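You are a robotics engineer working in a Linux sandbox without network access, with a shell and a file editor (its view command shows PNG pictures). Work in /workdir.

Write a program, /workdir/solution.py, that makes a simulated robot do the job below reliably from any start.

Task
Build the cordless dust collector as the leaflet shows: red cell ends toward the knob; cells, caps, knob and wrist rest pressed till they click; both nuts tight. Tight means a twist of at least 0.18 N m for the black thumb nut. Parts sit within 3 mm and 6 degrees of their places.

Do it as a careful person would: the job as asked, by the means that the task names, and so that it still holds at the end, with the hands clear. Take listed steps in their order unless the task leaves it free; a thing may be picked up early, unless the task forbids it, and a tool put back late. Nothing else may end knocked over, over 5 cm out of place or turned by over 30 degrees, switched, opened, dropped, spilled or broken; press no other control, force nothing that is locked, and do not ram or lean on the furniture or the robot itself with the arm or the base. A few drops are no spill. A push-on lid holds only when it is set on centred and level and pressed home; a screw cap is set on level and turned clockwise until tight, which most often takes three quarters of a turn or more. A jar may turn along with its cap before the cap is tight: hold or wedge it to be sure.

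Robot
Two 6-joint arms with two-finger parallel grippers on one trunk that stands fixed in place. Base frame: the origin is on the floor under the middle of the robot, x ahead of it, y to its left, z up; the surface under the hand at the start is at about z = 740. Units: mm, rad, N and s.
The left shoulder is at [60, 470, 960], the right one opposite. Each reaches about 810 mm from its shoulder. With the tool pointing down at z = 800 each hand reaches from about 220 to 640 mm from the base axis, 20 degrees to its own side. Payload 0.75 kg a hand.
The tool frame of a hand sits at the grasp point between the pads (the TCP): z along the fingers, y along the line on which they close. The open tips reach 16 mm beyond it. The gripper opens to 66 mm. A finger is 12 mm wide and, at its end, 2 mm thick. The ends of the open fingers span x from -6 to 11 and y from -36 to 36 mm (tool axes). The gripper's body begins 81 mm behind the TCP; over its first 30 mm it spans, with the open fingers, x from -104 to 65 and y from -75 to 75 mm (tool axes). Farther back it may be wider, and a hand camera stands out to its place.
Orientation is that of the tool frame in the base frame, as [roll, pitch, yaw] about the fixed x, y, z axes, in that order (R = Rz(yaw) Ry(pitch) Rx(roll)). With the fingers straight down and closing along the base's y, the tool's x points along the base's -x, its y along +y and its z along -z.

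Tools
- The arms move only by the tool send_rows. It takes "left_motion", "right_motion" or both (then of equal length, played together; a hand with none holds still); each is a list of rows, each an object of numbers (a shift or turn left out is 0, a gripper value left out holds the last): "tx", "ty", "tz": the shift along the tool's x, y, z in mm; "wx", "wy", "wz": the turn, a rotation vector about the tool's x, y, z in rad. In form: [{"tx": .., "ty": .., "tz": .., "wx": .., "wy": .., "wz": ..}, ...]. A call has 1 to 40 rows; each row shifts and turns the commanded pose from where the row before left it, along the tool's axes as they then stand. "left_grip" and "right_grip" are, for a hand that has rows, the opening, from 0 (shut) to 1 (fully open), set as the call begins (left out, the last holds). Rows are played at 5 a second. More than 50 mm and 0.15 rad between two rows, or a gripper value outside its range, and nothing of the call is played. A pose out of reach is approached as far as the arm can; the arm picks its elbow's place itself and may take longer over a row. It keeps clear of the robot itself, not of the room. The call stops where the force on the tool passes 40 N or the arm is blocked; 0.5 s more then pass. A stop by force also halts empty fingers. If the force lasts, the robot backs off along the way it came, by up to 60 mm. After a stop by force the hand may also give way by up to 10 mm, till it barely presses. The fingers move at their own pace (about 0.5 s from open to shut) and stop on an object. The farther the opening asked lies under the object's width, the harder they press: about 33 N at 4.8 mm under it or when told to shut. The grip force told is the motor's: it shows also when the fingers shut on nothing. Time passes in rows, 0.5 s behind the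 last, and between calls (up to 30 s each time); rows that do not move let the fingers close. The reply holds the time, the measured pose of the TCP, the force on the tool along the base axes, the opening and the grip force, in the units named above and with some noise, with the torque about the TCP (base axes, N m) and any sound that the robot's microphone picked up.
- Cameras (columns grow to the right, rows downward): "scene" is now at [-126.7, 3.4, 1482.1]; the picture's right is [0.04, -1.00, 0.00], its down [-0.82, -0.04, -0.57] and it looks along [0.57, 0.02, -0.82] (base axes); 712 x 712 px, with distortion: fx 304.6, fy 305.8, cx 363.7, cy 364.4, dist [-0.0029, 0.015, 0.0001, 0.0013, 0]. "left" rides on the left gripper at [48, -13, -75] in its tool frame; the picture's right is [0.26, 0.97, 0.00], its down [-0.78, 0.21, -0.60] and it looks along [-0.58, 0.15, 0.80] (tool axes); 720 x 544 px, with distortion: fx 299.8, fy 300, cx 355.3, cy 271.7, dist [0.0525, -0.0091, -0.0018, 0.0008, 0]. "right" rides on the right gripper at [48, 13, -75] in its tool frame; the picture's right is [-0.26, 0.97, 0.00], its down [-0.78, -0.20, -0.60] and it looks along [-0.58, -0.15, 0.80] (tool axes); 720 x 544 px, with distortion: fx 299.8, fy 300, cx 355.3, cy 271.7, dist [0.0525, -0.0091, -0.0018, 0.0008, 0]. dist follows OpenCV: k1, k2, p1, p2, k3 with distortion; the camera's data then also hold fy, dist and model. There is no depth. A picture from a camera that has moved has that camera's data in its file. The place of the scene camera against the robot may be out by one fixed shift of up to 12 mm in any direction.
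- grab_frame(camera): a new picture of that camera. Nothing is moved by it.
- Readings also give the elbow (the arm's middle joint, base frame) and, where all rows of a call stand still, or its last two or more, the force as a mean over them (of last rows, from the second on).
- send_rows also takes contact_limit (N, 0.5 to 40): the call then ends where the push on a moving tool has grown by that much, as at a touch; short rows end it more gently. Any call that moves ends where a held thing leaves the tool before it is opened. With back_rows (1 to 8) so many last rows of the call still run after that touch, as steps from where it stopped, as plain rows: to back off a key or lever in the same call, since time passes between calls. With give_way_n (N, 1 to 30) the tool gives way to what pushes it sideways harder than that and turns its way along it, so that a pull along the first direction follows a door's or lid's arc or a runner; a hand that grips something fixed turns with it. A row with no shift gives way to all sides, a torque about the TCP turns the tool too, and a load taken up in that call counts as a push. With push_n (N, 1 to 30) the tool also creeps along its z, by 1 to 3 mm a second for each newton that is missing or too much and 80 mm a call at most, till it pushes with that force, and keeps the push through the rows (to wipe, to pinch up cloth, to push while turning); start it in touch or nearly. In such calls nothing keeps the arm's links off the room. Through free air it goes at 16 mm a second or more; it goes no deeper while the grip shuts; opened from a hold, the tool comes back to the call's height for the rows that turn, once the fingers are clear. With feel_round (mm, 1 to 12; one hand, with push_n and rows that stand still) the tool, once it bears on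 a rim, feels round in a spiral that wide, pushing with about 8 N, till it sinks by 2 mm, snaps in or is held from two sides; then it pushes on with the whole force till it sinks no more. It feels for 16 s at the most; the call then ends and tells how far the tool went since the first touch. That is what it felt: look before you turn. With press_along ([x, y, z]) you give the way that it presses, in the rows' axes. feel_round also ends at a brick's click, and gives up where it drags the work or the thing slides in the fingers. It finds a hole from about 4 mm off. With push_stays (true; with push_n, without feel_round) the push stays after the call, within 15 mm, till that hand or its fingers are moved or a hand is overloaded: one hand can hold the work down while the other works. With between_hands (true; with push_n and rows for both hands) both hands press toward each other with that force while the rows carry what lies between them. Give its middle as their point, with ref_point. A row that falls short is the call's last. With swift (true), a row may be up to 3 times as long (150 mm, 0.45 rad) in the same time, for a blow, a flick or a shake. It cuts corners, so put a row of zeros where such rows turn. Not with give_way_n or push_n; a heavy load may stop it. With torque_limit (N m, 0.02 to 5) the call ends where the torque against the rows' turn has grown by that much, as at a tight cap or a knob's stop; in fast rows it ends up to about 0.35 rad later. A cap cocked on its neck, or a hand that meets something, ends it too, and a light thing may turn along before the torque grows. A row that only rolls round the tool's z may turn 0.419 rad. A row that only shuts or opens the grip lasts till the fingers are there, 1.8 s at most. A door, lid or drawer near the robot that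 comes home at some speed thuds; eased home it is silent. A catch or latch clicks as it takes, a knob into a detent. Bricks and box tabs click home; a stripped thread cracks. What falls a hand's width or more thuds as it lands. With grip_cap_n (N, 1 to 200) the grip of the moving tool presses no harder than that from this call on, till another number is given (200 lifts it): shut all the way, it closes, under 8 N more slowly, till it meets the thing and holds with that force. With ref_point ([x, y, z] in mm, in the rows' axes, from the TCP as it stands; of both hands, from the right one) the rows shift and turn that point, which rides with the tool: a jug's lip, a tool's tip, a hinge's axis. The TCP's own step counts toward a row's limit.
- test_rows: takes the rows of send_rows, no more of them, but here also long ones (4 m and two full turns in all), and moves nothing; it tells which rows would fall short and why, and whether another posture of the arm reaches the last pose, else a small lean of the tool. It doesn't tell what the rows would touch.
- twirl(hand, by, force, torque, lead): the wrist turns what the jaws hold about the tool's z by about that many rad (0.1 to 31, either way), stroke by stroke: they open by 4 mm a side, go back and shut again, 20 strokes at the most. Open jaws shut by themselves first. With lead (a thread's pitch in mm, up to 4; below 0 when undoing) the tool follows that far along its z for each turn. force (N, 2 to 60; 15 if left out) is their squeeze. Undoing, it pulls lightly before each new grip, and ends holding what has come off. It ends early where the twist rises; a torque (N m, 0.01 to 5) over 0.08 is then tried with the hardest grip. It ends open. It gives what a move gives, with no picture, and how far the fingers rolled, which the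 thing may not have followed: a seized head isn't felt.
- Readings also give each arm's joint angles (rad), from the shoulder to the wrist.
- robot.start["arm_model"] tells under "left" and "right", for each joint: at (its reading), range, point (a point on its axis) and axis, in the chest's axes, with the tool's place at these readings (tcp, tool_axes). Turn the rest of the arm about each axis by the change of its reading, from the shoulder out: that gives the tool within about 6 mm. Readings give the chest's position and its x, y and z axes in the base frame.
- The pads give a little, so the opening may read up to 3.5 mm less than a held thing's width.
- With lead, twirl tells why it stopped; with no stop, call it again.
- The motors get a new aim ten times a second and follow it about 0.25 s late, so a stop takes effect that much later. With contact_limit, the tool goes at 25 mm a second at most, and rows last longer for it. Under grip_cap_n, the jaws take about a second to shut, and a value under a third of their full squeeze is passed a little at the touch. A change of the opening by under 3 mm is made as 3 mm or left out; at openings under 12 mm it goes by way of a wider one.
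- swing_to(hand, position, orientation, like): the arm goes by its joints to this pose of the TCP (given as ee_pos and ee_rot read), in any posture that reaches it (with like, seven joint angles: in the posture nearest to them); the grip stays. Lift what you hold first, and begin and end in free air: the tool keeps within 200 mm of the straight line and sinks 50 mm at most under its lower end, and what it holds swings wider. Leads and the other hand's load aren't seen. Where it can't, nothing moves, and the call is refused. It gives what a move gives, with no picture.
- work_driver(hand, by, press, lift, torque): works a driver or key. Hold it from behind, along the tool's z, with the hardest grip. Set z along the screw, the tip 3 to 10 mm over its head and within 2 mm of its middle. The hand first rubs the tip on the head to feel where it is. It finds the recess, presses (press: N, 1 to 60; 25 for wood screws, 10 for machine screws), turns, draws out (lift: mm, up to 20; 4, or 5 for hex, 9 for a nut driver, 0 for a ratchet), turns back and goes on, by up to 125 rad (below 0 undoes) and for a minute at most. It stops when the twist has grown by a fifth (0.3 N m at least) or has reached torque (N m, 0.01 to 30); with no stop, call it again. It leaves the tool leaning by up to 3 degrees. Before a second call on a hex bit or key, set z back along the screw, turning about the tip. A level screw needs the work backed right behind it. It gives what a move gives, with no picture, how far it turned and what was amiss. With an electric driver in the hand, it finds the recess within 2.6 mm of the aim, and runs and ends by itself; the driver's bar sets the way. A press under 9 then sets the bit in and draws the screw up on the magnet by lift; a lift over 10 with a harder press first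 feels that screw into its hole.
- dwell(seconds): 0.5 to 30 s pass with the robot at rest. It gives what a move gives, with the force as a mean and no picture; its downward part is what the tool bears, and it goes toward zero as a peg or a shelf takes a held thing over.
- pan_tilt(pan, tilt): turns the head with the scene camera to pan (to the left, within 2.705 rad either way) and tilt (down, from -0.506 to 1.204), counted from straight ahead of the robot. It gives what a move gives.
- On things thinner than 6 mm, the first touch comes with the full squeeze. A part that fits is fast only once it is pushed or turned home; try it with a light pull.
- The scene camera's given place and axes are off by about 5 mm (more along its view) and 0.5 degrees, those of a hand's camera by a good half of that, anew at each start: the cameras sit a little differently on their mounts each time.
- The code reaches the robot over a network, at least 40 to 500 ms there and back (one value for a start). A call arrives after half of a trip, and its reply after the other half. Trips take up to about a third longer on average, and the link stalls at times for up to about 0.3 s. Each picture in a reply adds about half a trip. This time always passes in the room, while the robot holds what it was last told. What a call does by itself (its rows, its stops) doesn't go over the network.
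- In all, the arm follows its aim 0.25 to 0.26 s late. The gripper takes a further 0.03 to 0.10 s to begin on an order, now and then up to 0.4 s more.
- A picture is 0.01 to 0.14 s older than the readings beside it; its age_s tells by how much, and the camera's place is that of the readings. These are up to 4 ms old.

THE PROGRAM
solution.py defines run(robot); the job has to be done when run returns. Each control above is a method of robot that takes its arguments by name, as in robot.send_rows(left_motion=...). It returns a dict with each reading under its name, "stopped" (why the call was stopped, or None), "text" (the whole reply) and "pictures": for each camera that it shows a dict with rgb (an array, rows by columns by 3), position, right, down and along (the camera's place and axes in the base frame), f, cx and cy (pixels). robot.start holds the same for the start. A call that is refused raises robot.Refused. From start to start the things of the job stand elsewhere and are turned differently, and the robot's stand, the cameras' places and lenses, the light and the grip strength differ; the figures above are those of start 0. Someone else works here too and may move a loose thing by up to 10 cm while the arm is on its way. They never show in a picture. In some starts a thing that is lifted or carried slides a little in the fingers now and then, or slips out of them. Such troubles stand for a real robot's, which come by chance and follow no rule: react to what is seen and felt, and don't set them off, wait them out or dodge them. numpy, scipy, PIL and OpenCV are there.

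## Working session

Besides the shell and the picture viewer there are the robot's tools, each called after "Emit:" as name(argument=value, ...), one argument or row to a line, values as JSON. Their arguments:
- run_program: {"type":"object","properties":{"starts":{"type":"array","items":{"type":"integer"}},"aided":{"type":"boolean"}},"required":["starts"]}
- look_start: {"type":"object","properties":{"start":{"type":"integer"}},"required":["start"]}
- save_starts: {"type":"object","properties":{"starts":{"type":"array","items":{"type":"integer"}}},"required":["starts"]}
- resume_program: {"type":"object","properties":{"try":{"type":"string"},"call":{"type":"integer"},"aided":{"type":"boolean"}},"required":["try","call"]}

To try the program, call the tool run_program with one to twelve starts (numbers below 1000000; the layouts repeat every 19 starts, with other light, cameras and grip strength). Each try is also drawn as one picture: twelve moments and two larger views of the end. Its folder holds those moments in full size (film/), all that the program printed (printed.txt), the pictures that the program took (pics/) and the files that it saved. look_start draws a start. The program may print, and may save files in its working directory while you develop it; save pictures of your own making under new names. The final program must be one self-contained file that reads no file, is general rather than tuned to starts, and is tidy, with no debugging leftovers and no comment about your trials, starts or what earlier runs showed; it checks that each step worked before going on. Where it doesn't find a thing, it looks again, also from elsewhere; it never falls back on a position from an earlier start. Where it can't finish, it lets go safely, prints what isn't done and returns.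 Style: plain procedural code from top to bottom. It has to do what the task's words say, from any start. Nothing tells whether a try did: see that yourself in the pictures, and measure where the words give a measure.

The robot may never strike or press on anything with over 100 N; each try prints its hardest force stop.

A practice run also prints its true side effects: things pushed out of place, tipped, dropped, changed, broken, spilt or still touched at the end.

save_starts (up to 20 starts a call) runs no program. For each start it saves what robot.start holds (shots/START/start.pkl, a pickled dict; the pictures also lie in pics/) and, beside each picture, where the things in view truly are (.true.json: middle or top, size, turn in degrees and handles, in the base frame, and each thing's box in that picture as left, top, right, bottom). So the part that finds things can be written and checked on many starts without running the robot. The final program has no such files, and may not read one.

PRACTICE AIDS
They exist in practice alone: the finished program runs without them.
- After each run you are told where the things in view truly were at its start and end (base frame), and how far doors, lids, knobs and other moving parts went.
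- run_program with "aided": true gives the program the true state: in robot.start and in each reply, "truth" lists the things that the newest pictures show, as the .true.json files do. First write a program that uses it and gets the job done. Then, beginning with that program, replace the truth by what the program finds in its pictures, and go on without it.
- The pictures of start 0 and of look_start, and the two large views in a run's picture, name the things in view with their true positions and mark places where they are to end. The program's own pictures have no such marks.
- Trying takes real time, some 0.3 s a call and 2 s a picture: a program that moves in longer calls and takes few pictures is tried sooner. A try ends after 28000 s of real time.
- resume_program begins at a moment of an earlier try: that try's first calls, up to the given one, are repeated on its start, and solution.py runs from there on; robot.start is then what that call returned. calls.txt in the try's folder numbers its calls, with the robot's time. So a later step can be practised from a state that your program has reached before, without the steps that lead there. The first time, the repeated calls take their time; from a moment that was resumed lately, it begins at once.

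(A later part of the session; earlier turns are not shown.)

```bash
cd /workdir; cat src/f_moves.py; cat dev/trace.py; cat dev/ed.py
```

```text
# ---------------------------------------------------------------- getting about, and calibrating the arms

CLEAR = TABLE + 150

# The tool's roll, height and lean, and the place along the base that it looks at.
CALIBRATION_VIEWS = [(0, 190, 0, 0), (-2.3, 150, 0.5, 40), (-1.1, 135, 0, -40), (1.1, 150, 0.45, -40),
                     (2.4, 135, 0, 40), (0.5, 170, 0.3, 0), (-0.5, 170, 0.1, 0), (-1.7, 170, 0.2, 0)]


def stance(x, y, z, heading, lean=0.0):
    """The tool pointing down, leaning toward its heading, with the camera on the side that faces away from it."""
    return at(x, y, z) @ rz(heading) @ ry(PI - lean)


def bearing(hand, point):
    return np.arctan2(point[1] - SHOULDER[hand][1], point[0] - SHOULDER[hand][0])


def raised(hand, pose, height):
    """Joint readings with the tool at least that high, drawn in toward the shoulder as far as needed."""
    pose, away = at(z=max(0, height - pose[2, 3])) @ pose, bearing(hand, pose[:3, 3])
    for draw in range(0, 200, 4):
        q = readings_for(hand, at(-draw * np.cos(away), -draw * np.sin(away)) @ pose, False)
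        if q is not None and q[2] > LOWEST[2] + 0.1:
            return q
    raise Trouble('a pose is out of reach')


def between(start, end):
    count = int(np.max(abs(end - start) / [0.06, 0.06, 0.08, 0.1, 0.1, 0.13])) + 1
    return [start + (end - start) * i / count for i in range(1, count + 1)]


def rise(robot, hand, height=CLEAR, **options):
    """Go straight up to a height, and make sure of the commanded pose there."""
    arm, pose = arms[hand], tool(hand)
    if pose[2, 3] < height - 12:
        levels = np.linspace(pose[2, 3], height, int((height - pose[2, 3]) / 25) + 2)[1:]
        follow(robot, hand, [raised(hand, pose, z) for z in levels], **options)
    if not arm['synced']:
        swing(robot, hand, arm['q'])


def level_way(hand, start, end):
    """Joint readings between two postures on which the tool turns about the upright, so that its load stays level."""
    first, steps = tool(hand, start), between(start, end)
    change, wound = tool(hand, end) @ inv(first), SIDE[hand] * ((end - start)[0] - (end - start)[5])
    turn = wound + wrap(yaw_of(change) - wound)
    tilt, path = vector_of(rz(-turn) @ change) * [0, 0, 0, 1, 1, 1], [start]
    for i, q in enumerate(steps[:-1], 1):
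        facing = rz(turn * i / len(steps)) @ pose_of(tilt * i / len(steps)) @ at(*-first[:3, 3]) @ first
        path.append(readings_for(hand, at(*apply(tool(hand, q), [0, 0, -WRIST])) @ facing @ at(z=WRIST), False))
    return list(np.unwrap(path, axis=0)[1:].clip(LOWEST, HIGHEST)) + [end]


def safe_height(hand, pose):
    """How high the TCP has to be for the tool, and for what it holds, to pass over everything."""
    arm = arms[hand]
    if arm['holding'] is None:
        return CLEAR
    corners = corners_of(dict(arm['holding'], pose=pose @ arm['hold'])) - pose[:3, 3]
    return max(CLEAR, TABLE + PLATE + 100 + np.max(0.2 * norm(corners[:, :2]) - corners[:, 2]))


def travel(robot, hand, goal, **options):
    """Go up, over and down to a pose, with the other arm out of the way."""
    arm = arms[hand]
    end = readings_for(hand, goal, False)
    if end is None:
        raise Trouble('a pose is out of reach')
    for other in HANDS:
        if other != hand and not arms[other]['parked']:
            park(robot, other)
    rise(robot, hand, safe_height(hand, tool(hand)))
    arm['parked'] = False
    height = safe_height(hand, goal)
    path = [raised(hand, tool(hand, q), safe_height(hand, tool(hand, q)))
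            for q in level_way(hand, arm['q'], raised(hand, goal, height))]
    drop = height - goal[2, 3]
    if drop > 0:
        path += [raised(hand, goal, z) for z in np.linspace(height, goal[2, 3], int(drop / 25) + 2)[1:-1]]
    stopped = follow(robot, hand, path[:None if drop > 0 else -1] + [end.clip(LOWEST, HIGHEST)], **options)['stopped']
    if stopped:
        raise Trouble(f'the {hand} arm was stopped: {stopped}')


def park(robot, hand):
    """Fold an arm to its own side, out of the scene camera's view of the table."""
    arm = arms[hand]
    rise(robot, hand)
    rest = np.array([-0.45, -0.25, 1.85, 0, 1.54, np.clip(arm['q'][5], -1.6, 1.6)])
    follow(robot, hand, between(arm['q'], rest))
    arm['parked'] = True


def gaze(hand, point, height, roll, least_lean=0.0):
    """A pose of the tool, that high above a point, from which its camera sees the point well."""
    away = bearing(hand, point)
    for lean in np.arange(least_lean, 1.2, 0.05):
        pose = stance(*point, away, lean) @ rz(SIDE[hand] * roll) @ at(x=-15, z=-height / np.cos(lean))
        q = readings_for(hand, pose)
        if q is not None and q[2] > 0.55:
            return pose
    return None


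def look_down(robot, point, height):
    """A view of a point from above, by the nearer hand that gets there; None if neither does."""
    for hand in sorted(HANDS, key=lambda hand: norm(SHOULDER[hand] - point)):
        pose = gaze(hand, point, height, 0)
        if pose is not None:
            travel(robot, hand, pose, opening=FULL_OPENING)
            return look(robot, hand)
    return None


def calibrate(base, sightings):
    """Fit the base's place and each arm's joint offsets, shoulder and camera mount to what the cameras saw of the base.

    Returns how badly the sightings still agree, in units of their noise.
    """
    of_arm = [0.025, 0.008, 0.012, 0.05, 0.035, 0.045] + [4, 4, 2.5] + [0.6, 0.4, 1.5, 0.007, 0.007, 0.007]
    doubt = np.array([8, 8, 0.1] + of_arm * 2)
    first, start = {hand: arms[hand]['mount'] for hand in HANDS}, base['pose']

    def errors(scaled):
        v = scaled * doubt
        base['pose'] = at(v[0], v[1]) @ start @ rz(v[2])
        for hand, own in zip(HANDS, v[3:].reshape(2, -1)):
            mount = at(*own[9:12]) @ first[hand] @ pose_of(np.r_[0, 0, 0, own[12:]])
            arms[hand].update(offset=own[:6], shift=own[6:9], mount=mount)
        misses = [vector_of(inv(tool(hand, q)) @ base['pose'] @ inv(arms[hand]['mount'] @ seen))
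                  for hand, q, seen in sightings]
        return np.r_[np.ravel(misses / np.repeat([0.4, 0.002], 3)), scaled]

    best = least_squares(errors, np.zeros(len(doubt)), loss='soft_l1', f_scale=2.5).x
    return np.mean(abs(errors(best)[:-len(doubt)]))


def sight_base(view, base):
    """Fit the base in the view of a hand that is not calibrated yet."""
    turns, seen = np.arange(-0.15, 0.151, 0.015), inv(view['camera']) @ base['pose']
    rough = scan(view, base, [view['camera'] @ pose_of([0, 0, 0, a, b, c]) @ seen
                              for c in (-0.08, -0.04, 0, 0.04, 0.08) for a in turns for b in turns], 2)
    return fit(view, base, rough, [15, 15, 15, 0.1, 0.1, 0.1], (16, 10, 6, 4, 3, 2))


def learn_arms(robot, base):
    """Look at the base from several sides with each hand, and calibrate."""
    sightings = []
    for hand in HANDS:
        seen = 0
        for roll, height, lean, aside in CALIBRATION_VIEWS:
            pose = gaze(hand, apply(base['pose'], [aside, 0, 0]), height, roll, lean)
            if pose is None or seen == 5:
                continue
            travel(robot, hand, pose)
            view = look(robot, hand)
            found = sight_base(view, base)
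            if found['share'] > 0.7 and found['count'] > 70:
                sightings.append((hand, view['q'], inv(view['camera']) @ found['pose']))
                seen += 1
        if seen < 3:
            raise Trouble(f'the {hand} camera could not make out the base')
    if calibrate(base, sightings) > 2:
        raise Trouble('the views of the base do not agree')


def wake(robot):
    for hand in HANDS:
        arms[hand] = dict(offset=np.zeros(6), shift=np.zeros(3), trim=np.zeros(6), mount=MOUNT[hand], synced=False,
                          parked=False, holding=None, clicked=False)
    note(robot.start)
    things.clear()
    SHAPES['base'] = base_shape()
    shares = {}
    for hand in HANDS:
        arms[hand]['mount'], shares[hand] = find_mount(view_of(robot.start['pictures'][hand], hand), hand)
    for hand in HANDS:
        park(robot, hand)
        if shares[hand] < 0.85:
            mount, share = find_mount(look(robot, hand), hand)
            arms[hand]['mount'] = mount if share > shares[hand] else arms[hand]['mount']


def _f(a): return '['+' '.join(f'{x:.1f}' for x in np.ravel(a))+']'
def _d(a,b): return _f(vector_of(inv(a)@b)*[1,1,1,57.3,57.3,57.3])
GOAL={}
def _wrap(name,after,before=None):
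    f=globals()[name]
    def g(*a,**k):
        c=before(*a,**k) if before else None
        r=f(*a,**k);after(r,c,*a,**k);return r
    globals()[name]=g
def _best(): F=LOG[-1]['fits'];return max([f for f in F if f['kind']==F[-1]['kind']],key=share_of)
def _lastfit(): f=_best();return f"{f['share']:.2f}/{f['count']}"
def _nm(r,c,kind): tr(f"PLAN {kind} cost {r['cost']:.1f}",*([r['hand'],'lean',round(np.degrees(np.arccos(-r['up'][2,2]))),'along',round((r['grip']@PAD)[0,3]),_f(r['thing']['pose'][:2,3]),'->','stop' if r['stop'] is not None else '',_f(r['seat'][:2,3]),'call',_SPY[0].n,'t',_SPY[0].last['clock']] if 'hand' in r else []))
_wrap('next_move',_nm)
_wrap('best_drag',lambda r,c,*a:tr('DRAG?',np.round(r[0],1),r[1],r[2],np.degrees(r[3]).round(1)))
_wrap('drag_base',lambda r,c,robot,m,sh,t:tr(' dragged',_f((every('base')[0]['pose']@at(*SHAFTS[m])-c@at(*SHAFTS[m]))[:2,3]),np.degrees(wrap(yaw_of(every('base')[0]['pose'])-yaw_of(c))).round(1)),lambda *a:every('base')[0]['pose'])
_wrap('notice',lambda r,c,v,t,reach,fallen=False:reach>12 and (fallen or not r or _best()['share']<.75 or apart(c,t['pose'])>8) and tr(' confirm' if fallen else ' notice',_SPY[0].n,t['kind'],r,_lastfit(),_f(c[:3,3]),_f(t['pose'][:3,3]-c[:3,3]),'tilt',np.degrees(np.arccos(min(1,t['pose'][2,2]))).round()),lambda v,t,reach,fallen=False:t['pose'])
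_wrap('cramped',lambda r,c,v,t:r and tr(' cramped',[round((h@PAD)[0,3]) for h in r]))
_wrap('take',lambda r,c,*a,**k:r or tr(' replan'))
_wrap('grasp',lambda r,c,robot,h,k,p:(abs(err(h,p)[:3]).max()>1.5 or k not in ('rotor','cap')) and tr(' grasp',robot.n,_f(err(h,p)),arms[h]['opening']))
def _big(a,b,t,r): v=abs(vector_of(inv(a)@b));return v[:3].max()>t or v[3:].max()>np.radians(r)
def _sh(r,c,v,h):
    if _best()['share']<.65 or _big(c,arms[h]['hold'],2,2): tr('  held',_lastfit(),_d(c,arms[h]['hold']))
_wrap('see_held',_sh,lambda v,h:arms[h]['hold'])
def _nb(r,c,v,reach=0):
    if _best()['share']<.6 or _big(c,every('base')[0]['pose'],2,.7): tr('  base',_lastfit(),_d(c,every('base')[0]['pose']))
_wrap('notice_base',_nb,lambda v,reach=0:every('base')[0]['pose'])
def _aa(r,c,robot,h,seat,loaded=False): GOAL[h]=r;e=err(h,r);e[2]<4 and tr('  at',_f(e))
_wrap('aim_at',_aa)
_wrap('push',lambda r,c,robot,h,g,f,**k:tr(f'  push {f}',robot.n,_f(c),'->',_f(err(h,GOAL.get(h,g))[:3]),'F',_f(arms[h]['force'])),lambda robot,h,g,f,**k:err(h,GOAL.get(h,g))[:3])
_KEYS=('stops so far','clock','left_','right_','left j','right j','chest','head')
def _pl(r,c,robot,h,*a,**k):
    t=[l for l in r['text'].split('\n') if l.strip() and not l.startswith(_KEYS)]
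    if t: tr('  TEXT',robot.n,' | '.join(t).replace('; the commanded pose is now the measured one','').replace('it sank and bears again, or is held from two sides','sank').replace('tool went since the first touch','').replace('stopped in row','row')[:330])
_wrap('play',_pl)
_wrap('sway',lambda r,c,robot,h,g,t:tr(f'  sway {t}',robot.n,_f(c),'->',_f(err(h,GOAL.get(h,g))),'F',_f(arms[h]['force'])),lambda robot,h,g,t:err(h,GOAL.get(h,g))[:3])
_wrap('off_seat',lambda r,c,robot,h,t,seat:tr('  off_seat',robot.n,t['kind'],round(r,1),_lastfit(),_d(every('base')[0]['pose']@seat,LOG[-1]['fits'][-1]['pose']),'clicked' if arms[h]['clicked'] else ''))
_wrap('poke',lambda r,c,robot,h,t:tr('  poked',robot.n,arms[h]['clicked']))
_wrap('longest_stroke',lambda r,c,p:tr('STROKE',r[0],round(np.degrees(np.arccos(-r[1][0][2,2]))),len(r[1])*.07))
def _fo(r,c,robot,h,poses,gently):
    n=[t for t in every('nut') if t.get('threaded')][0];b=every('base')[0]['pose']
    tq=[round(k['reply'][h+'_ft_torque'][2],2) for k in CALLS if k['n']>c[1]]
    tr('  stroke',robot.n,f"h {(inv(b@n['seat'])@n['pose'])[2,3]:.1f}",_lastfit(),f"turned {(.3-yaw_of(tool(h)@inv(c[0])))%(2*PI)-.3:.2f}",r,'tq',*tq,'moved',_f((tool(h)@at(z=13.3)-c[0]@at(z=13.3))[:3,3]),'base',_f(np.r_[b[:2,3],np.degrees(yaw_of(b))]))
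_wrap('turn_nut',_fo,lambda robot,h,*a,**k:(tool(h),robot.n))
_wrap('find_missing',lambda r,c,v,kinds:len(things)>c and tr('FOUND',v['hand'],*[t['kind']+_f(t['pose'][:3,3]) for t in things[c:]]),lambda v,k:len(things))
_wrap('calibrate',lambda r,c,b,s:tr('CALIB',len(s),round(r,2)))
_wrap('trace_base',lambda r,c,v:tr('TRACED',_d(c,every('base')[0]['pose'])),lambda v:every('base')[0]['pose'])
_wrap('draw_out',lambda r,c,robot,t:tr(' DREW',robot.n,_f(c[:3,3]),'->',_f(t['pose'][:3,3])),lambda robot,t:t['pose'])
_wrap('search',lambda r,c,robot,k:tr(' SEARCHED',robot.n,k,[_f(t['pose'][:3,3]) for t in every(k)]))
def sub(p,a,b):
    s=open(p).read();assert s.count(a)>=1,(p,a);open(p,'w').write(s.replace(a,b))
def cut(p,a,b,new):
    s=open(p).read();i=s.index(a);j=s.index(b,i) if b else len(s);open(p,'w').write(s[:i]+new+s[j:])
import glob
A,B,C,D,E,F,G,H,I,J=[glob.glob(f'/workdir/src/{c}_*.py')[0] for c in 'abcdefghij']
```

```bash
cd /workdir; cat src/i_hands.py src/j_job.py
```

```text
# ---------------------------------------------------------------- taking, carrying and seating parts

HOVER = 45.0

# At this height over its seat a part is in what guides it.
FAR_ENOUGH = {'cap': 3.8, 'cell': 5.5, 'housing': 16, 'filter': 8, 'nut': 10}

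# The growth in twist that tells that a nut has come down, and the reading at which it is tight; the joints' own
# friction makes up some 0.15 N m of a reading.
MEETING_TWIST, FULL_TWIST = 0.22, 0.48


def grasp(robot, hand, kind, pose):
    """From above, go down beside a part and shut the fingers on it."""
    arm = arms[hand]
    width, _, depth = GRIPS[kind][:3]
    above = at(z=depth + 4) @ pose
    glide(robot, hand, above, 15, opening=span(kind))
    settle(robot, hand, above, 1.5, 3)
    trim = arm['trim']
    for _ in range(6):
        before = height_over(hand, pose)
        glide(robot, hand, at(z=0 if before < 13 else before - 10) @ pose, 6, free=before < 13)
        if not 1.8 < height_over(hand, pose) < max(5, before - 1.5):
            break
    if height_over(hand, pose) > 3:
        arm['trim'] = trim
        glide(robot, hand, at(z=10) @ above, 15, free=False)
        raise Trouble(f'the fingers did not get down beside the {kind}')
    fingers(robot, hand, 0)
    if not max(width - 4, width / 3) < arm['opening'] < width + 2:
        raise Trouble(f'the fingers did not shut on the {kind}')


def let_go(robot, hand, kind):
    fingers(robot, hand)
    fingers(robot, hand, span(kind))
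    arms[hand]['holding'] = None
    rise(robot, hand, tool(hand)[2, 3] + HOVER)


def holds(hand):
    arm = arms[hand]
    return arm['holding'] is not None and arm['opening'] > GRIPS[arm['holding']['kind']][0] / 3


def see_held(view, hand):
    """Update how a part sits in the fingers, where it may have slid or pivoted."""
    arm = arms[hand]
    thing, pad = arm['holding'], tool(hand) @ PAD
    axes = inv(arm['hold']) @ PAD
    doubt = [0.7, 0.7, 0.7, 0.004, 0.025, 0.008]
    found = fit(view, thing, tool(hand) @ arm['hold'], doubt, axes=axes)
    steps, turns = np.arange(-12, 12.1, 1.5), np.arange(-5, 6) * 0.04
    for shifts, least in (([0], 0), (steps[2:-2], 0.7)):
        if found['share'] < 0.65:
            poses = [at(z=z) @ pad @ at(x) @ ry(turn) @ inv(axes) for x in shifts for z in steps for turn in turns]
            slid = fit(view, thing, scan(view, thing, poses, 1.5), np.multiply(doubt, 2), axes=axes)
            found = slid if slid['share'] > max(least, found['share'] + 0.12) else found
    if found['share'] < 0.35 or not holds(hand):
        raise Trouble(f'the {thing["kind"]} is not in the fingers as it should be')
    thing['pose'] = found['pose']
    arm['hold'] = inv(tool(hand)) @ found['pose']


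def cramped(view, cell):
    """The holds on a cell for which the picture shows something standing in the fingers' way."""
    grey = cv2.GaussianBlur(view['smooth'].mean(2), (0, 0), 1)
    sharp = np.hypot(*np.gradient(grey)) / (grey + 30) * (view['mask'] == 0)
    beside, place = np.mgrid[-7:8, 12:19, -5:2:3].reshape(3, -1).T, upright(cell['pose'], cell['pose'][2, 3])
    strips = [[pixels(view, apply(place @ at(along), beside * [1, side, 1])) for side in (-1, 1)]
              for along in ALONG['cell']]
    clutter = np.array([np.percentile(sample(sharp, np.array(pair)), 85, axis=1).max() for pair in strips])
    limit = max(0.04, clutter.min() + 0.018)
    return [at(along) @ inv(PAD) for along, much in zip(ALONG['cell'], clutter) if much > limit]


def hover(robot, hand, thing, pose):
    """Go with open fingers over the pose in which a part is to be taken, and see where it is."""
    points = apply(pose, underside(FULL_OPENING))
    clear = np.max(cv2.dilate(relief([thing]), disc(6))[cells_of(points)] - points[:, 2]) + 8
    travel(robot, hand, at(z=np.clip(clear, HOVER, 110)) @ pose, opening=FULL_OPENING)
    view = look(robot, hand)
    if not notice(view, thing, 18):
        thing['shun'].append(inv(thing['pose']) @ pose)
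        raise lose(thing)
    for other in things:
        if other['kind'] in SMALL and not other.get('seen') and apart(other['pose'], thing['pose']) < 100:
            notice(view, other, 12)
    if thing['kind'] == 'cell' and not thing['shun'] and not aboard(thing):
        thing['shun'] += cramped(view, thing)


def take(robot, way, insist):
    """Go to a loose part, look at it, and lift it; or tell that what is seen calls for another plan."""
    hand, thing, pose = way['hand'], way['thing'], way['up']
    arm, kind, shun = arms[hand], thing['kind'], thing.setdefault('shun', [])
    for _ in range(2):
        hover(robot, hand, thing, pose)
        cost, pose = best_pose(hand, kind, thing['pose'], way['grip'], 40, obstacles(thing), shun)
        if pose is None or cost > way['taking'] + 3 and not insist:
            return False
        if abs(readings_for(hand, pose) - arm['q'])[3:].max() < 0.6:
            break
    else:
        travel(robot, hand, at(z=HOVER) @ pose)
    shun.append(inv(thing['pose']) @ pose)
    grasp(robot, hand, kind, pose)
    aside = (inv(tool(hand)) @ pose)[1, 3]
    arm.update(holding=thing, origin=thing['pose'], gripped=tool(hand),
               hold=at(y=-aside) @ inv(tool(hand)) @ thing['pose'])
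    glide(robot, hand, at(z=25) @ tool(hand), 8)
    see_held(look(robot, hand), hand)
    shun.clear()
    return True


def draw_out(robot, cell):
    """Straddle the top of a cell that lies against something, and draw it sideways into the open."""
    place, around = upright(cell['pose'], cell['pose'][2, 3]), obstacles(cell, 12)
    beside = np.mgrid[-30:31:5, 10:36:3, 0:1].reshape(3, -1).T
    side = min((-1, 1), key=lambda side: around['near'][cells_of(apply(place, beside * [1, side, 1]))].mean())
    ways = []
    for hand in HANDS:
        for cost, grip in grips_on('cell'):
            effort, pose = best_pose(hand, 'cell', place, rx(-0.35 * side) @ at(z=12.5) @ grip, 40, around)
            ways.append((3 * cost + effort, hand, pose))
    _, hand, pose = min(ways, key=lambda way: way[0])
    if pose is None:
        raise Trouble('the cell is out of reach')
    hover(robot, hand, cell, pose)
    pose, away = at(*(cell['pose'] - place)[:3, 3]) @ pose, side * place[:3, 1]
    glide(robot, hand, at(z=10) @ pose, 10, opening=12)
    settle(robot, hand, at(z=7) @ pose, 1, 3)
    glide(robot, hand, at(z=-1) @ pose, 3, free=False)
    first = tool(hand)
    path = [pressing(hand, at(*step * away) @ pose, step / 9 * away - [0, 0, 5]) for step in range(0, 19, 2)]
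    follow(robot, hand, path, free=False)
    cell['pose'] = at(*(tool(hand) - first)[:2, 3]) @ cell['pose']
    cell['shun'].clear()
    fingers(robot, hand)
    rise(robot, hand, tool(hand)[2, 3] + HOVER)


def aim_at(robot, hand, seat, loaded=False):
    """Look at the base and, unless it is under load, at the held part; gives the tool's pose with it on a seat."""
    arm, view = arms[hand], look(robot, hand)
    kind = arm['holding']['kind']
    if not loaded:
        see_held(view, hand)
    notice_base(view)
    place = every('base')[0]['pose'] @ seat
    turn = yaw_of(inv(place) @ tool(hand) @ arm['hold'])
    return place @ rz(turn if kind in ROUND else PI * np.round(turn / PI)) @ inv(arm['hold'])


def lower(robot, hand, goal):
    """Go down in stages, so as not to press hard where the part sticks."""
    before = np.inf
    while 1 < height_over(hand, goal) < before - 2:
        before = height_over(hand, goal)
        glide(robot, hand, at(z=max(before - 12, 0)) @ goal, 4, free=False)


def work_in(robot, hand, seat, goal, reach):
    """From just above a seat, feel within some reach for the way in; gives the tool's pose when seated, or None."""
    arm = arms[hand]
    kind = arm['holding']['kind']
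    mouth = GRIPS[kind][4]
    glide(robot, hand, at(z=mouth - 2) @ goal, 2.5, free=False)
    push(robot, hand, at(z=mouth - 2) @ goal, 5)
    if height_over(hand, goal) > mouth - 2.5 and not arm['clicked']:
        play(robot, hand, [arm['aim']] * 3, push_n=8, feel_round=reach, press_along=(-tool(hand)[2, :3]).tolist())
        goal = goal if arm['clicked'] else aim_at(robot, hand, seat, loaded=True)
    for turn in (0, 0.04, 0.06):
        astray = apart(tool(hand), goal) > (10 if kind in SMALL else 16)
        if arm['clicked'] or height_over(hand, goal) > mouth - 2.5 or astray:
            break
        if turn:
            sway(robot, hand, at(z=height_over(hand, goal) - 2) @ goal, turn)
        lower(robot, hand, goal)
        if height_over(hand, goal) < FAR_ENOUGH.get(kind, 3):
            return goal
    return goal if arm['clicked'] else None


def enter(robot, hand, seat):
    """Bring the held part over a seat and into it; gives the tool's pose with the part seated."""
    kind = arms[hand]['holding']['kind']
    mouth = GRIPS[kind][4]
    for attempt in range(5):
        goal = aim_at(robot, hand, seat)
        glide(robot, hand, at(z=mouth + 4) @ goal, 5)
        if attempt == 0:
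            goal = aim_at(robot, hand, seat)
        settle(robot, hand, at(z=mouth + 3) @ goal, 0.6, 3)
        seated = work_in(robot, hand, seat, goal, 3 + attempt % 3) if apart(tool(hand), goal) < 6 else None
        if seated is not None:
            return seated
        glide(robot, hand, at(z=mouth + 10) @ goal, 5, free=False)
        rise(robot, hand, 0)
    raise Trouble(f'the {kind} does not go in')


def press(robot, hand, goal):
    """Push harder and harder until there is a click."""
    for force in (10, 18, 26, 32):
        if not arms[hand]['clicked']:
            push(robot, hand, goal, force)


def poke(robot, hand, thing):
    """Press on the middle of a part's top with the shut fingertips."""
    tips = apply(tool(hand), np.multiply(FINGER_TIP, [1, 0, 1]))
    tip = np.average(tips, 0, np.exp(tips[:, 2].min() - tips[:, 2]))
    goal = at(*(np.r_[thing['pose'][:2, 3], corners_of(thing)[:, 2].max()] - tip)) @ tool(hand)
    glide(robot, hand, at(z=10) @ goal, 8, opening=0)
    settle(robot, hand, at(z=7) @ goal, 1, 3)
    glide(robot, hand, at(z=-1) @ goal, 3, free=False)
    press(robot, hand, goal)
    rise(robot, hand, goal[2, 3] + 30)
    fingers(robot, hand, FULL_OPENING)


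def set_down(robot, hand, goal):
    """Leave the held part on a flat place."""
    arm = arms[hand]
    thing = arm['holding']
    glide(robot, hand, at(z=6) @ goal, 8)
    settle(robot, hand, at(z=5) @ goal, 1.5, 2)
    glide(robot, hand, at(z=-1.5) @ goal, 2.5, free=False)
    thing['pose'] = at(z=-height_over(hand, goal)) @ tool(hand) @ arm['hold']
    let_go(robot, hand, thing['kind'])


def off_seat(robot, hand, thing, seat):
    """Look how far a part that stands free is from its seat; infinite if it does not show there."""
    view = look(robot, hand)
    notice_base(view)
    place = every('base')[0]['pose'] @ seat
    found = fit(view, thing, place, [2, 2, 3, 0.03, 0.03, 0.05])
    if found['share'] < 0.55:
        return np.inf
    thing['pose'] = found['pose']
    return max(apart(place, found['pose']), np.max(abs(corners_of(thing) - corners_of(dict(thing, pose=place)))[:, 2]))


def sits_well(robot, hand, thing, seat):
    """Look whether a part is on its seat; if it does not seem so, from other sides too."""
    for roll in (0.8, -0.8):
        if off_seat(robot, hand, thing, seat) < 2.6:
            return True
        pose = gaze(hand, (every('base')[0]['pose'] @ seat)[:3, 3], 130, roll)
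        if pose is not None:
            travel(robot, hand, pose, opening=FULL_OPENING)
    return off_seat(robot, hand, thing, seat) < 2.6


def put(robot, way):
    """Carry the held part to its stop or its seat, and leave it there."""
    hand, thing, seat = way['hand'], way['thing'], way['seat']
    arm, kind, base = arms[hand], thing['kind'], every('base')[0]
    thing['seat'] = seat
    if way['stop'] is not None:
        travel(robot, hand, at(z=25) @ way['down'])
        set_down(robot, hand, aim_at(robot, hand, way['stop']))
        thing['stops'] = thing.get('stops', 0) + 1
        return
    travel(robot, hand, at(z=GRIPS[kind][4] + 14) @ way['down'])
    arm['clicked'] = False
    goal = enter(robot, hand, seat)
    thing['pose'] = tool(hand) @ arm['hold']
    seat = seat @ rz(yaw_of(inv(base['pose'] @ seat) @ thing['pose']) if kind in ROUND else 0)
    if kind in CLICKING:
        press(robot, hand, goal)
    else:
        push(robot, hand, goal, 4)
    let_go(robot, hand, kind)
    if kind == 'nut':
        thing['threaded'] = True
        return
    for _ in range(2):
        if kind in CLICKING and not arm['clicked'] and off_seat(robot, hand, thing, seat) < 8:
            poke(robot, hand, thing)
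    if not (arm['clicked'] if kind in CLICKING else sits_well(robot, hand, thing, seat)):
        raise Trouble(f'the {kind} is not home')
    build_in(thing, seat)


def turn_nut(robot, hand, poses, gently):
    """Turn the held nut through some poses of the tool; tells whether the twist ended that.

    Gently, it goes a little at a time until the wrist reads the full twist, and so is not turned back by a stop.
    """
    path = [pressing(hand, pose, [0, 0, -6]) for pose in poses]
    if not gently:
        return bool(follow(robot, hand, path, free=False, torque_limit=MEETING_TWIST)['stopped'])
    twists = []
    for q, pose in zip(path[:22], poses):
        twists.append(follow(robot, hand, [q], free=False)[hand + '_ft_torque'][2])
        if len(twists) > 1 and np.mean(twists[-2:]) > FULL_TWIST or apart(tool(hand), pose) > 8:
            break
    return len(twists) > 1 and np.mean(sorted(twists)[-2:]) > FULL_TWIST - 0.06


def tighten(robot, nut):
    """Run a nut down its stud stroke by stroke, looking how far it has come, and tighten it."""
    base, seat = every('base')[0], nut['seat']
    hand, stroke = longest_stroke(upright(base['pose'], TABLE + PLATE) @ seat)
    height = np.clip((inv(base['pose'] @ seat) @ nut['pose'])[2, 3], 0, 8)
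    travel(robot, hand, at(z=height + 22) @ base['pose'] @ seat @ stroke[0], opening=44)
    total, met = 0.0, False
    while total < 70:
        view = look(robot, hand)
        notice_base(view)
        found = fit(view, nut, base['pose'] @ seat @ at(z=height), [0.5, 0.5, 3, 0.01, 0.01, 0.01])
        if found['share'] < 0.4:
            nut['threaded'] = total > 0
            raise Trouble('the nut does not show on its stud')
        nut['pose'], height = found['pose'], (inv(base['pose'] @ seat) @ found['pose'])[2, 3]
        place, gently = upright(base['pose'] @ seat, found['pose'][2, 3]), met and height < 2.5
        grasp(robot, hand, 'nut', place @ stroke[0])
        first, deeper = tool(hand), min(-height_over(hand, place @ stroke[0]), height + 2)
        poses = [at(z=-max(deeper, 0) - i * STEP / (2 * PI)) @ place @ hold for i, hold in enumerate(stroke)]
        met = turn_nut(robot, hand, poses[1:] if height < 2.5 else poses[2::2], gently)
        turned = (0.3 - yaw_of(tool(hand) @ inv(first))) % (2 * PI) - 0.3
        total, height = total + max(turned, 1), height - turned / (2 * PI)
        fingers(robot, hand, 44)
        rise(robot, hand, tool(hand)[2, 3] + 20)
        if gently and met:
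            build_in(nut, seat)
            return
        back = [at(z=22) @ place @ hold for hold in stroke[:int(max(turned, 0) / STEP) + 1][::-2] + stroke[:1]]
        follow(robot, hand, [raised(hand, pose, 0) for pose in back], free=False)
        swing(robot, hand, arms[hand]['q'])
    raise Trouble('the nut does not get tight')


def drag_base(robot, motor, shift, turn):
    """Hold a motor, or the hub of the rotor on it, and draw the base over the table."""
    base = every('base')[0]
    hub = at(*SHAFTS[motor], 2 if any(apart(seat, at(*SHAFTS[motor])) < 10 for seat in free_seats('rotor')) else 21.5)
    start, around = base['pose'] @ hub, obstacles(dict(kind='base'))
    move = at(shift.real, shift.imag) @ start @ rz(turn) @ inv(start)
    ways = []
    for hand in HANDS:
        for cost, grip in grips_on('base'):
            taking, pose = best_pose(hand, 'base', start, grip, 40, around, base.setdefault('shun', []))
            if pose is not None:
                ways.append((cost + taking + strain(hand, move @ pose, 30), hand, pose))
    if not ways:
        raise Trouble('the base is out of reach')
    _, hand, pose = min(ways, key=lambda way: way[0])
    travel(robot, hand, at(z=HOVER) @ pose, opening=FULL_OPENING)
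    notice_base(look(robot, hand))
    pose = base['pose'] @ hub @ inv(start) @ pose
    base['shun'].append(inv(base['pose'] @ hub) @ pose)
    grasp(robot, hand, 'base', pose)
    base['shun'].clear()
    first, goal = tool(hand), at(z=0.5) @ move @ pose
    glide(robot, hand, goal, 10, free=False)
    lag = (goal - tool(hand))[:2, 3].clip(-25, 25)
    glide(robot, hand, at(*lag) @ goal, 10, free=False)
    move_base(at(*(tool(hand) - first)[:2, 3]) @ base['pose'] @ hub @ rz(turn) @ inv(hub))
    let_go(robot, hand, 'base')
    notice_base(look(robot, hand), 25)
# ---------------------------------------------------------------- the job

BELOW = ('rotor', 'cap', 'cell', 'knob', 'rest')
ABOVE = ('housing', 'filter', 'grille', 'nut')


def arrange(robot, kinds, later):
    """Drag the base to where the hands reach its seats well."""
    for _ in range(3):
        gain, motor, shift, turn = best_drag(kinds, later)
        if gain < (2 if abs(shift) > 20 else 8):
            break
        drag_base(robot, motor, shift, turn)


def advance(robot, kind, insist):
    """Bring a loose part of some kind a step nearer to its seat."""
    if not every(kind):
        raise Trouble(f'no {kind} was found')
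    way = next_move(kind)
    if way['cost'] == np.inf and free_seats('housing'):
        arrange(robot, [kind], ())
        way = next_move(kind)
    if way['cost'] == np.inf:
        raise Trouble(f'the {kind} is out of reach')
    shun = way['thing'].get('shun')
    if kind == 'cell' and shun and (way['taking'] > 26 or len(shun) > 3):
        draw_out(robot, way['thing'])
    elif take(robot, way, insist):
        put(robot, way)


def install(robot, kind):
    """Fill one seat with a part of some kind."""
    free = len(free_seats(kind))
    if len(every(kind)) < free:
        search(robot, kind)
    for turn in range(10):
        threaded = [thing for thing in every(kind) if thing.get('threaded')]
        if threaded:
            tighten(robot, threaded[0])
        else:
            advance(robot, kind, insist=turn % 3 == 2)
        if len(free_seats(kind)) < free:
            return
    raise Trouble(f'the {kind} cannot be brought to its place')


def free_hands(robot):
    """Put back what is still held, note where what slipped out may have fallen, and take the open hands away."""
    for hand, arm in arms.items():
        thing = arm['holding']
        if thing is not None:
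            fingers(robot, hand)
        if holds(hand):
            goal = arm['origin'] @ inv(arm['hold'])
            goal = arm['gripped'] if readings_for(hand, goal) is None else goal
            travel(robot, hand, at(z=25) @ goal)
            set_down(robot, hand, goal)
        elif thing is not None:
            last = tool(hand) @ arm['hold']
            fallen = lying(thing['kind'], *last[:2, 3], yaw_of(last))
            thing['pose'] = arm['origin'] if apart(last, arm['origin']) < 15 else fallen
            arm['holding'] = None
            lose(thing)
        if not arm['parked']:
            fingers(robot, hand, max(arm['opening'] + 8, 20))
            park(robot, hand)


def persist(robot, step, *arguments):
    """Do a step; after each trouble clear up, look where the base is, and begin the step again."""
    for attempt in range(12):
        try:
            if attempt:
                free_hands(robot)
                if step in (arrange, install):
                    survey_base(robot)
            return step(robot, *arguments)
        except (Trouble, robot.Refused) as trouble:
            reason = str(trouble)
            print(f'Trying again: {reason}.')
    raise Trouble(reason)


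def build(robot):
    persist(robot, get_ready)
    for kinds, later in ((BELOW, ABOVE), (ABOVE, ())):
        persist(robot, arrange, kinds, later)
        for kind in kinds:
            while free_seats(kind):
                persist(robot, install, kind)


def run(robot):
    try:
        build(robot)
        print('The dust collector is built.')
    except Trouble as trouble:
        undone = [kind for kind in SEATS if not every('base') or free_seats(kind)]
        print(f'Gave up: {trouble}. Not fitted: {", ".join(undone)}.')
    try:
        persist(robot, free_hands)
    except Trouble as trouble:
        print(f'The hands are not clear: {trouble}.')
```

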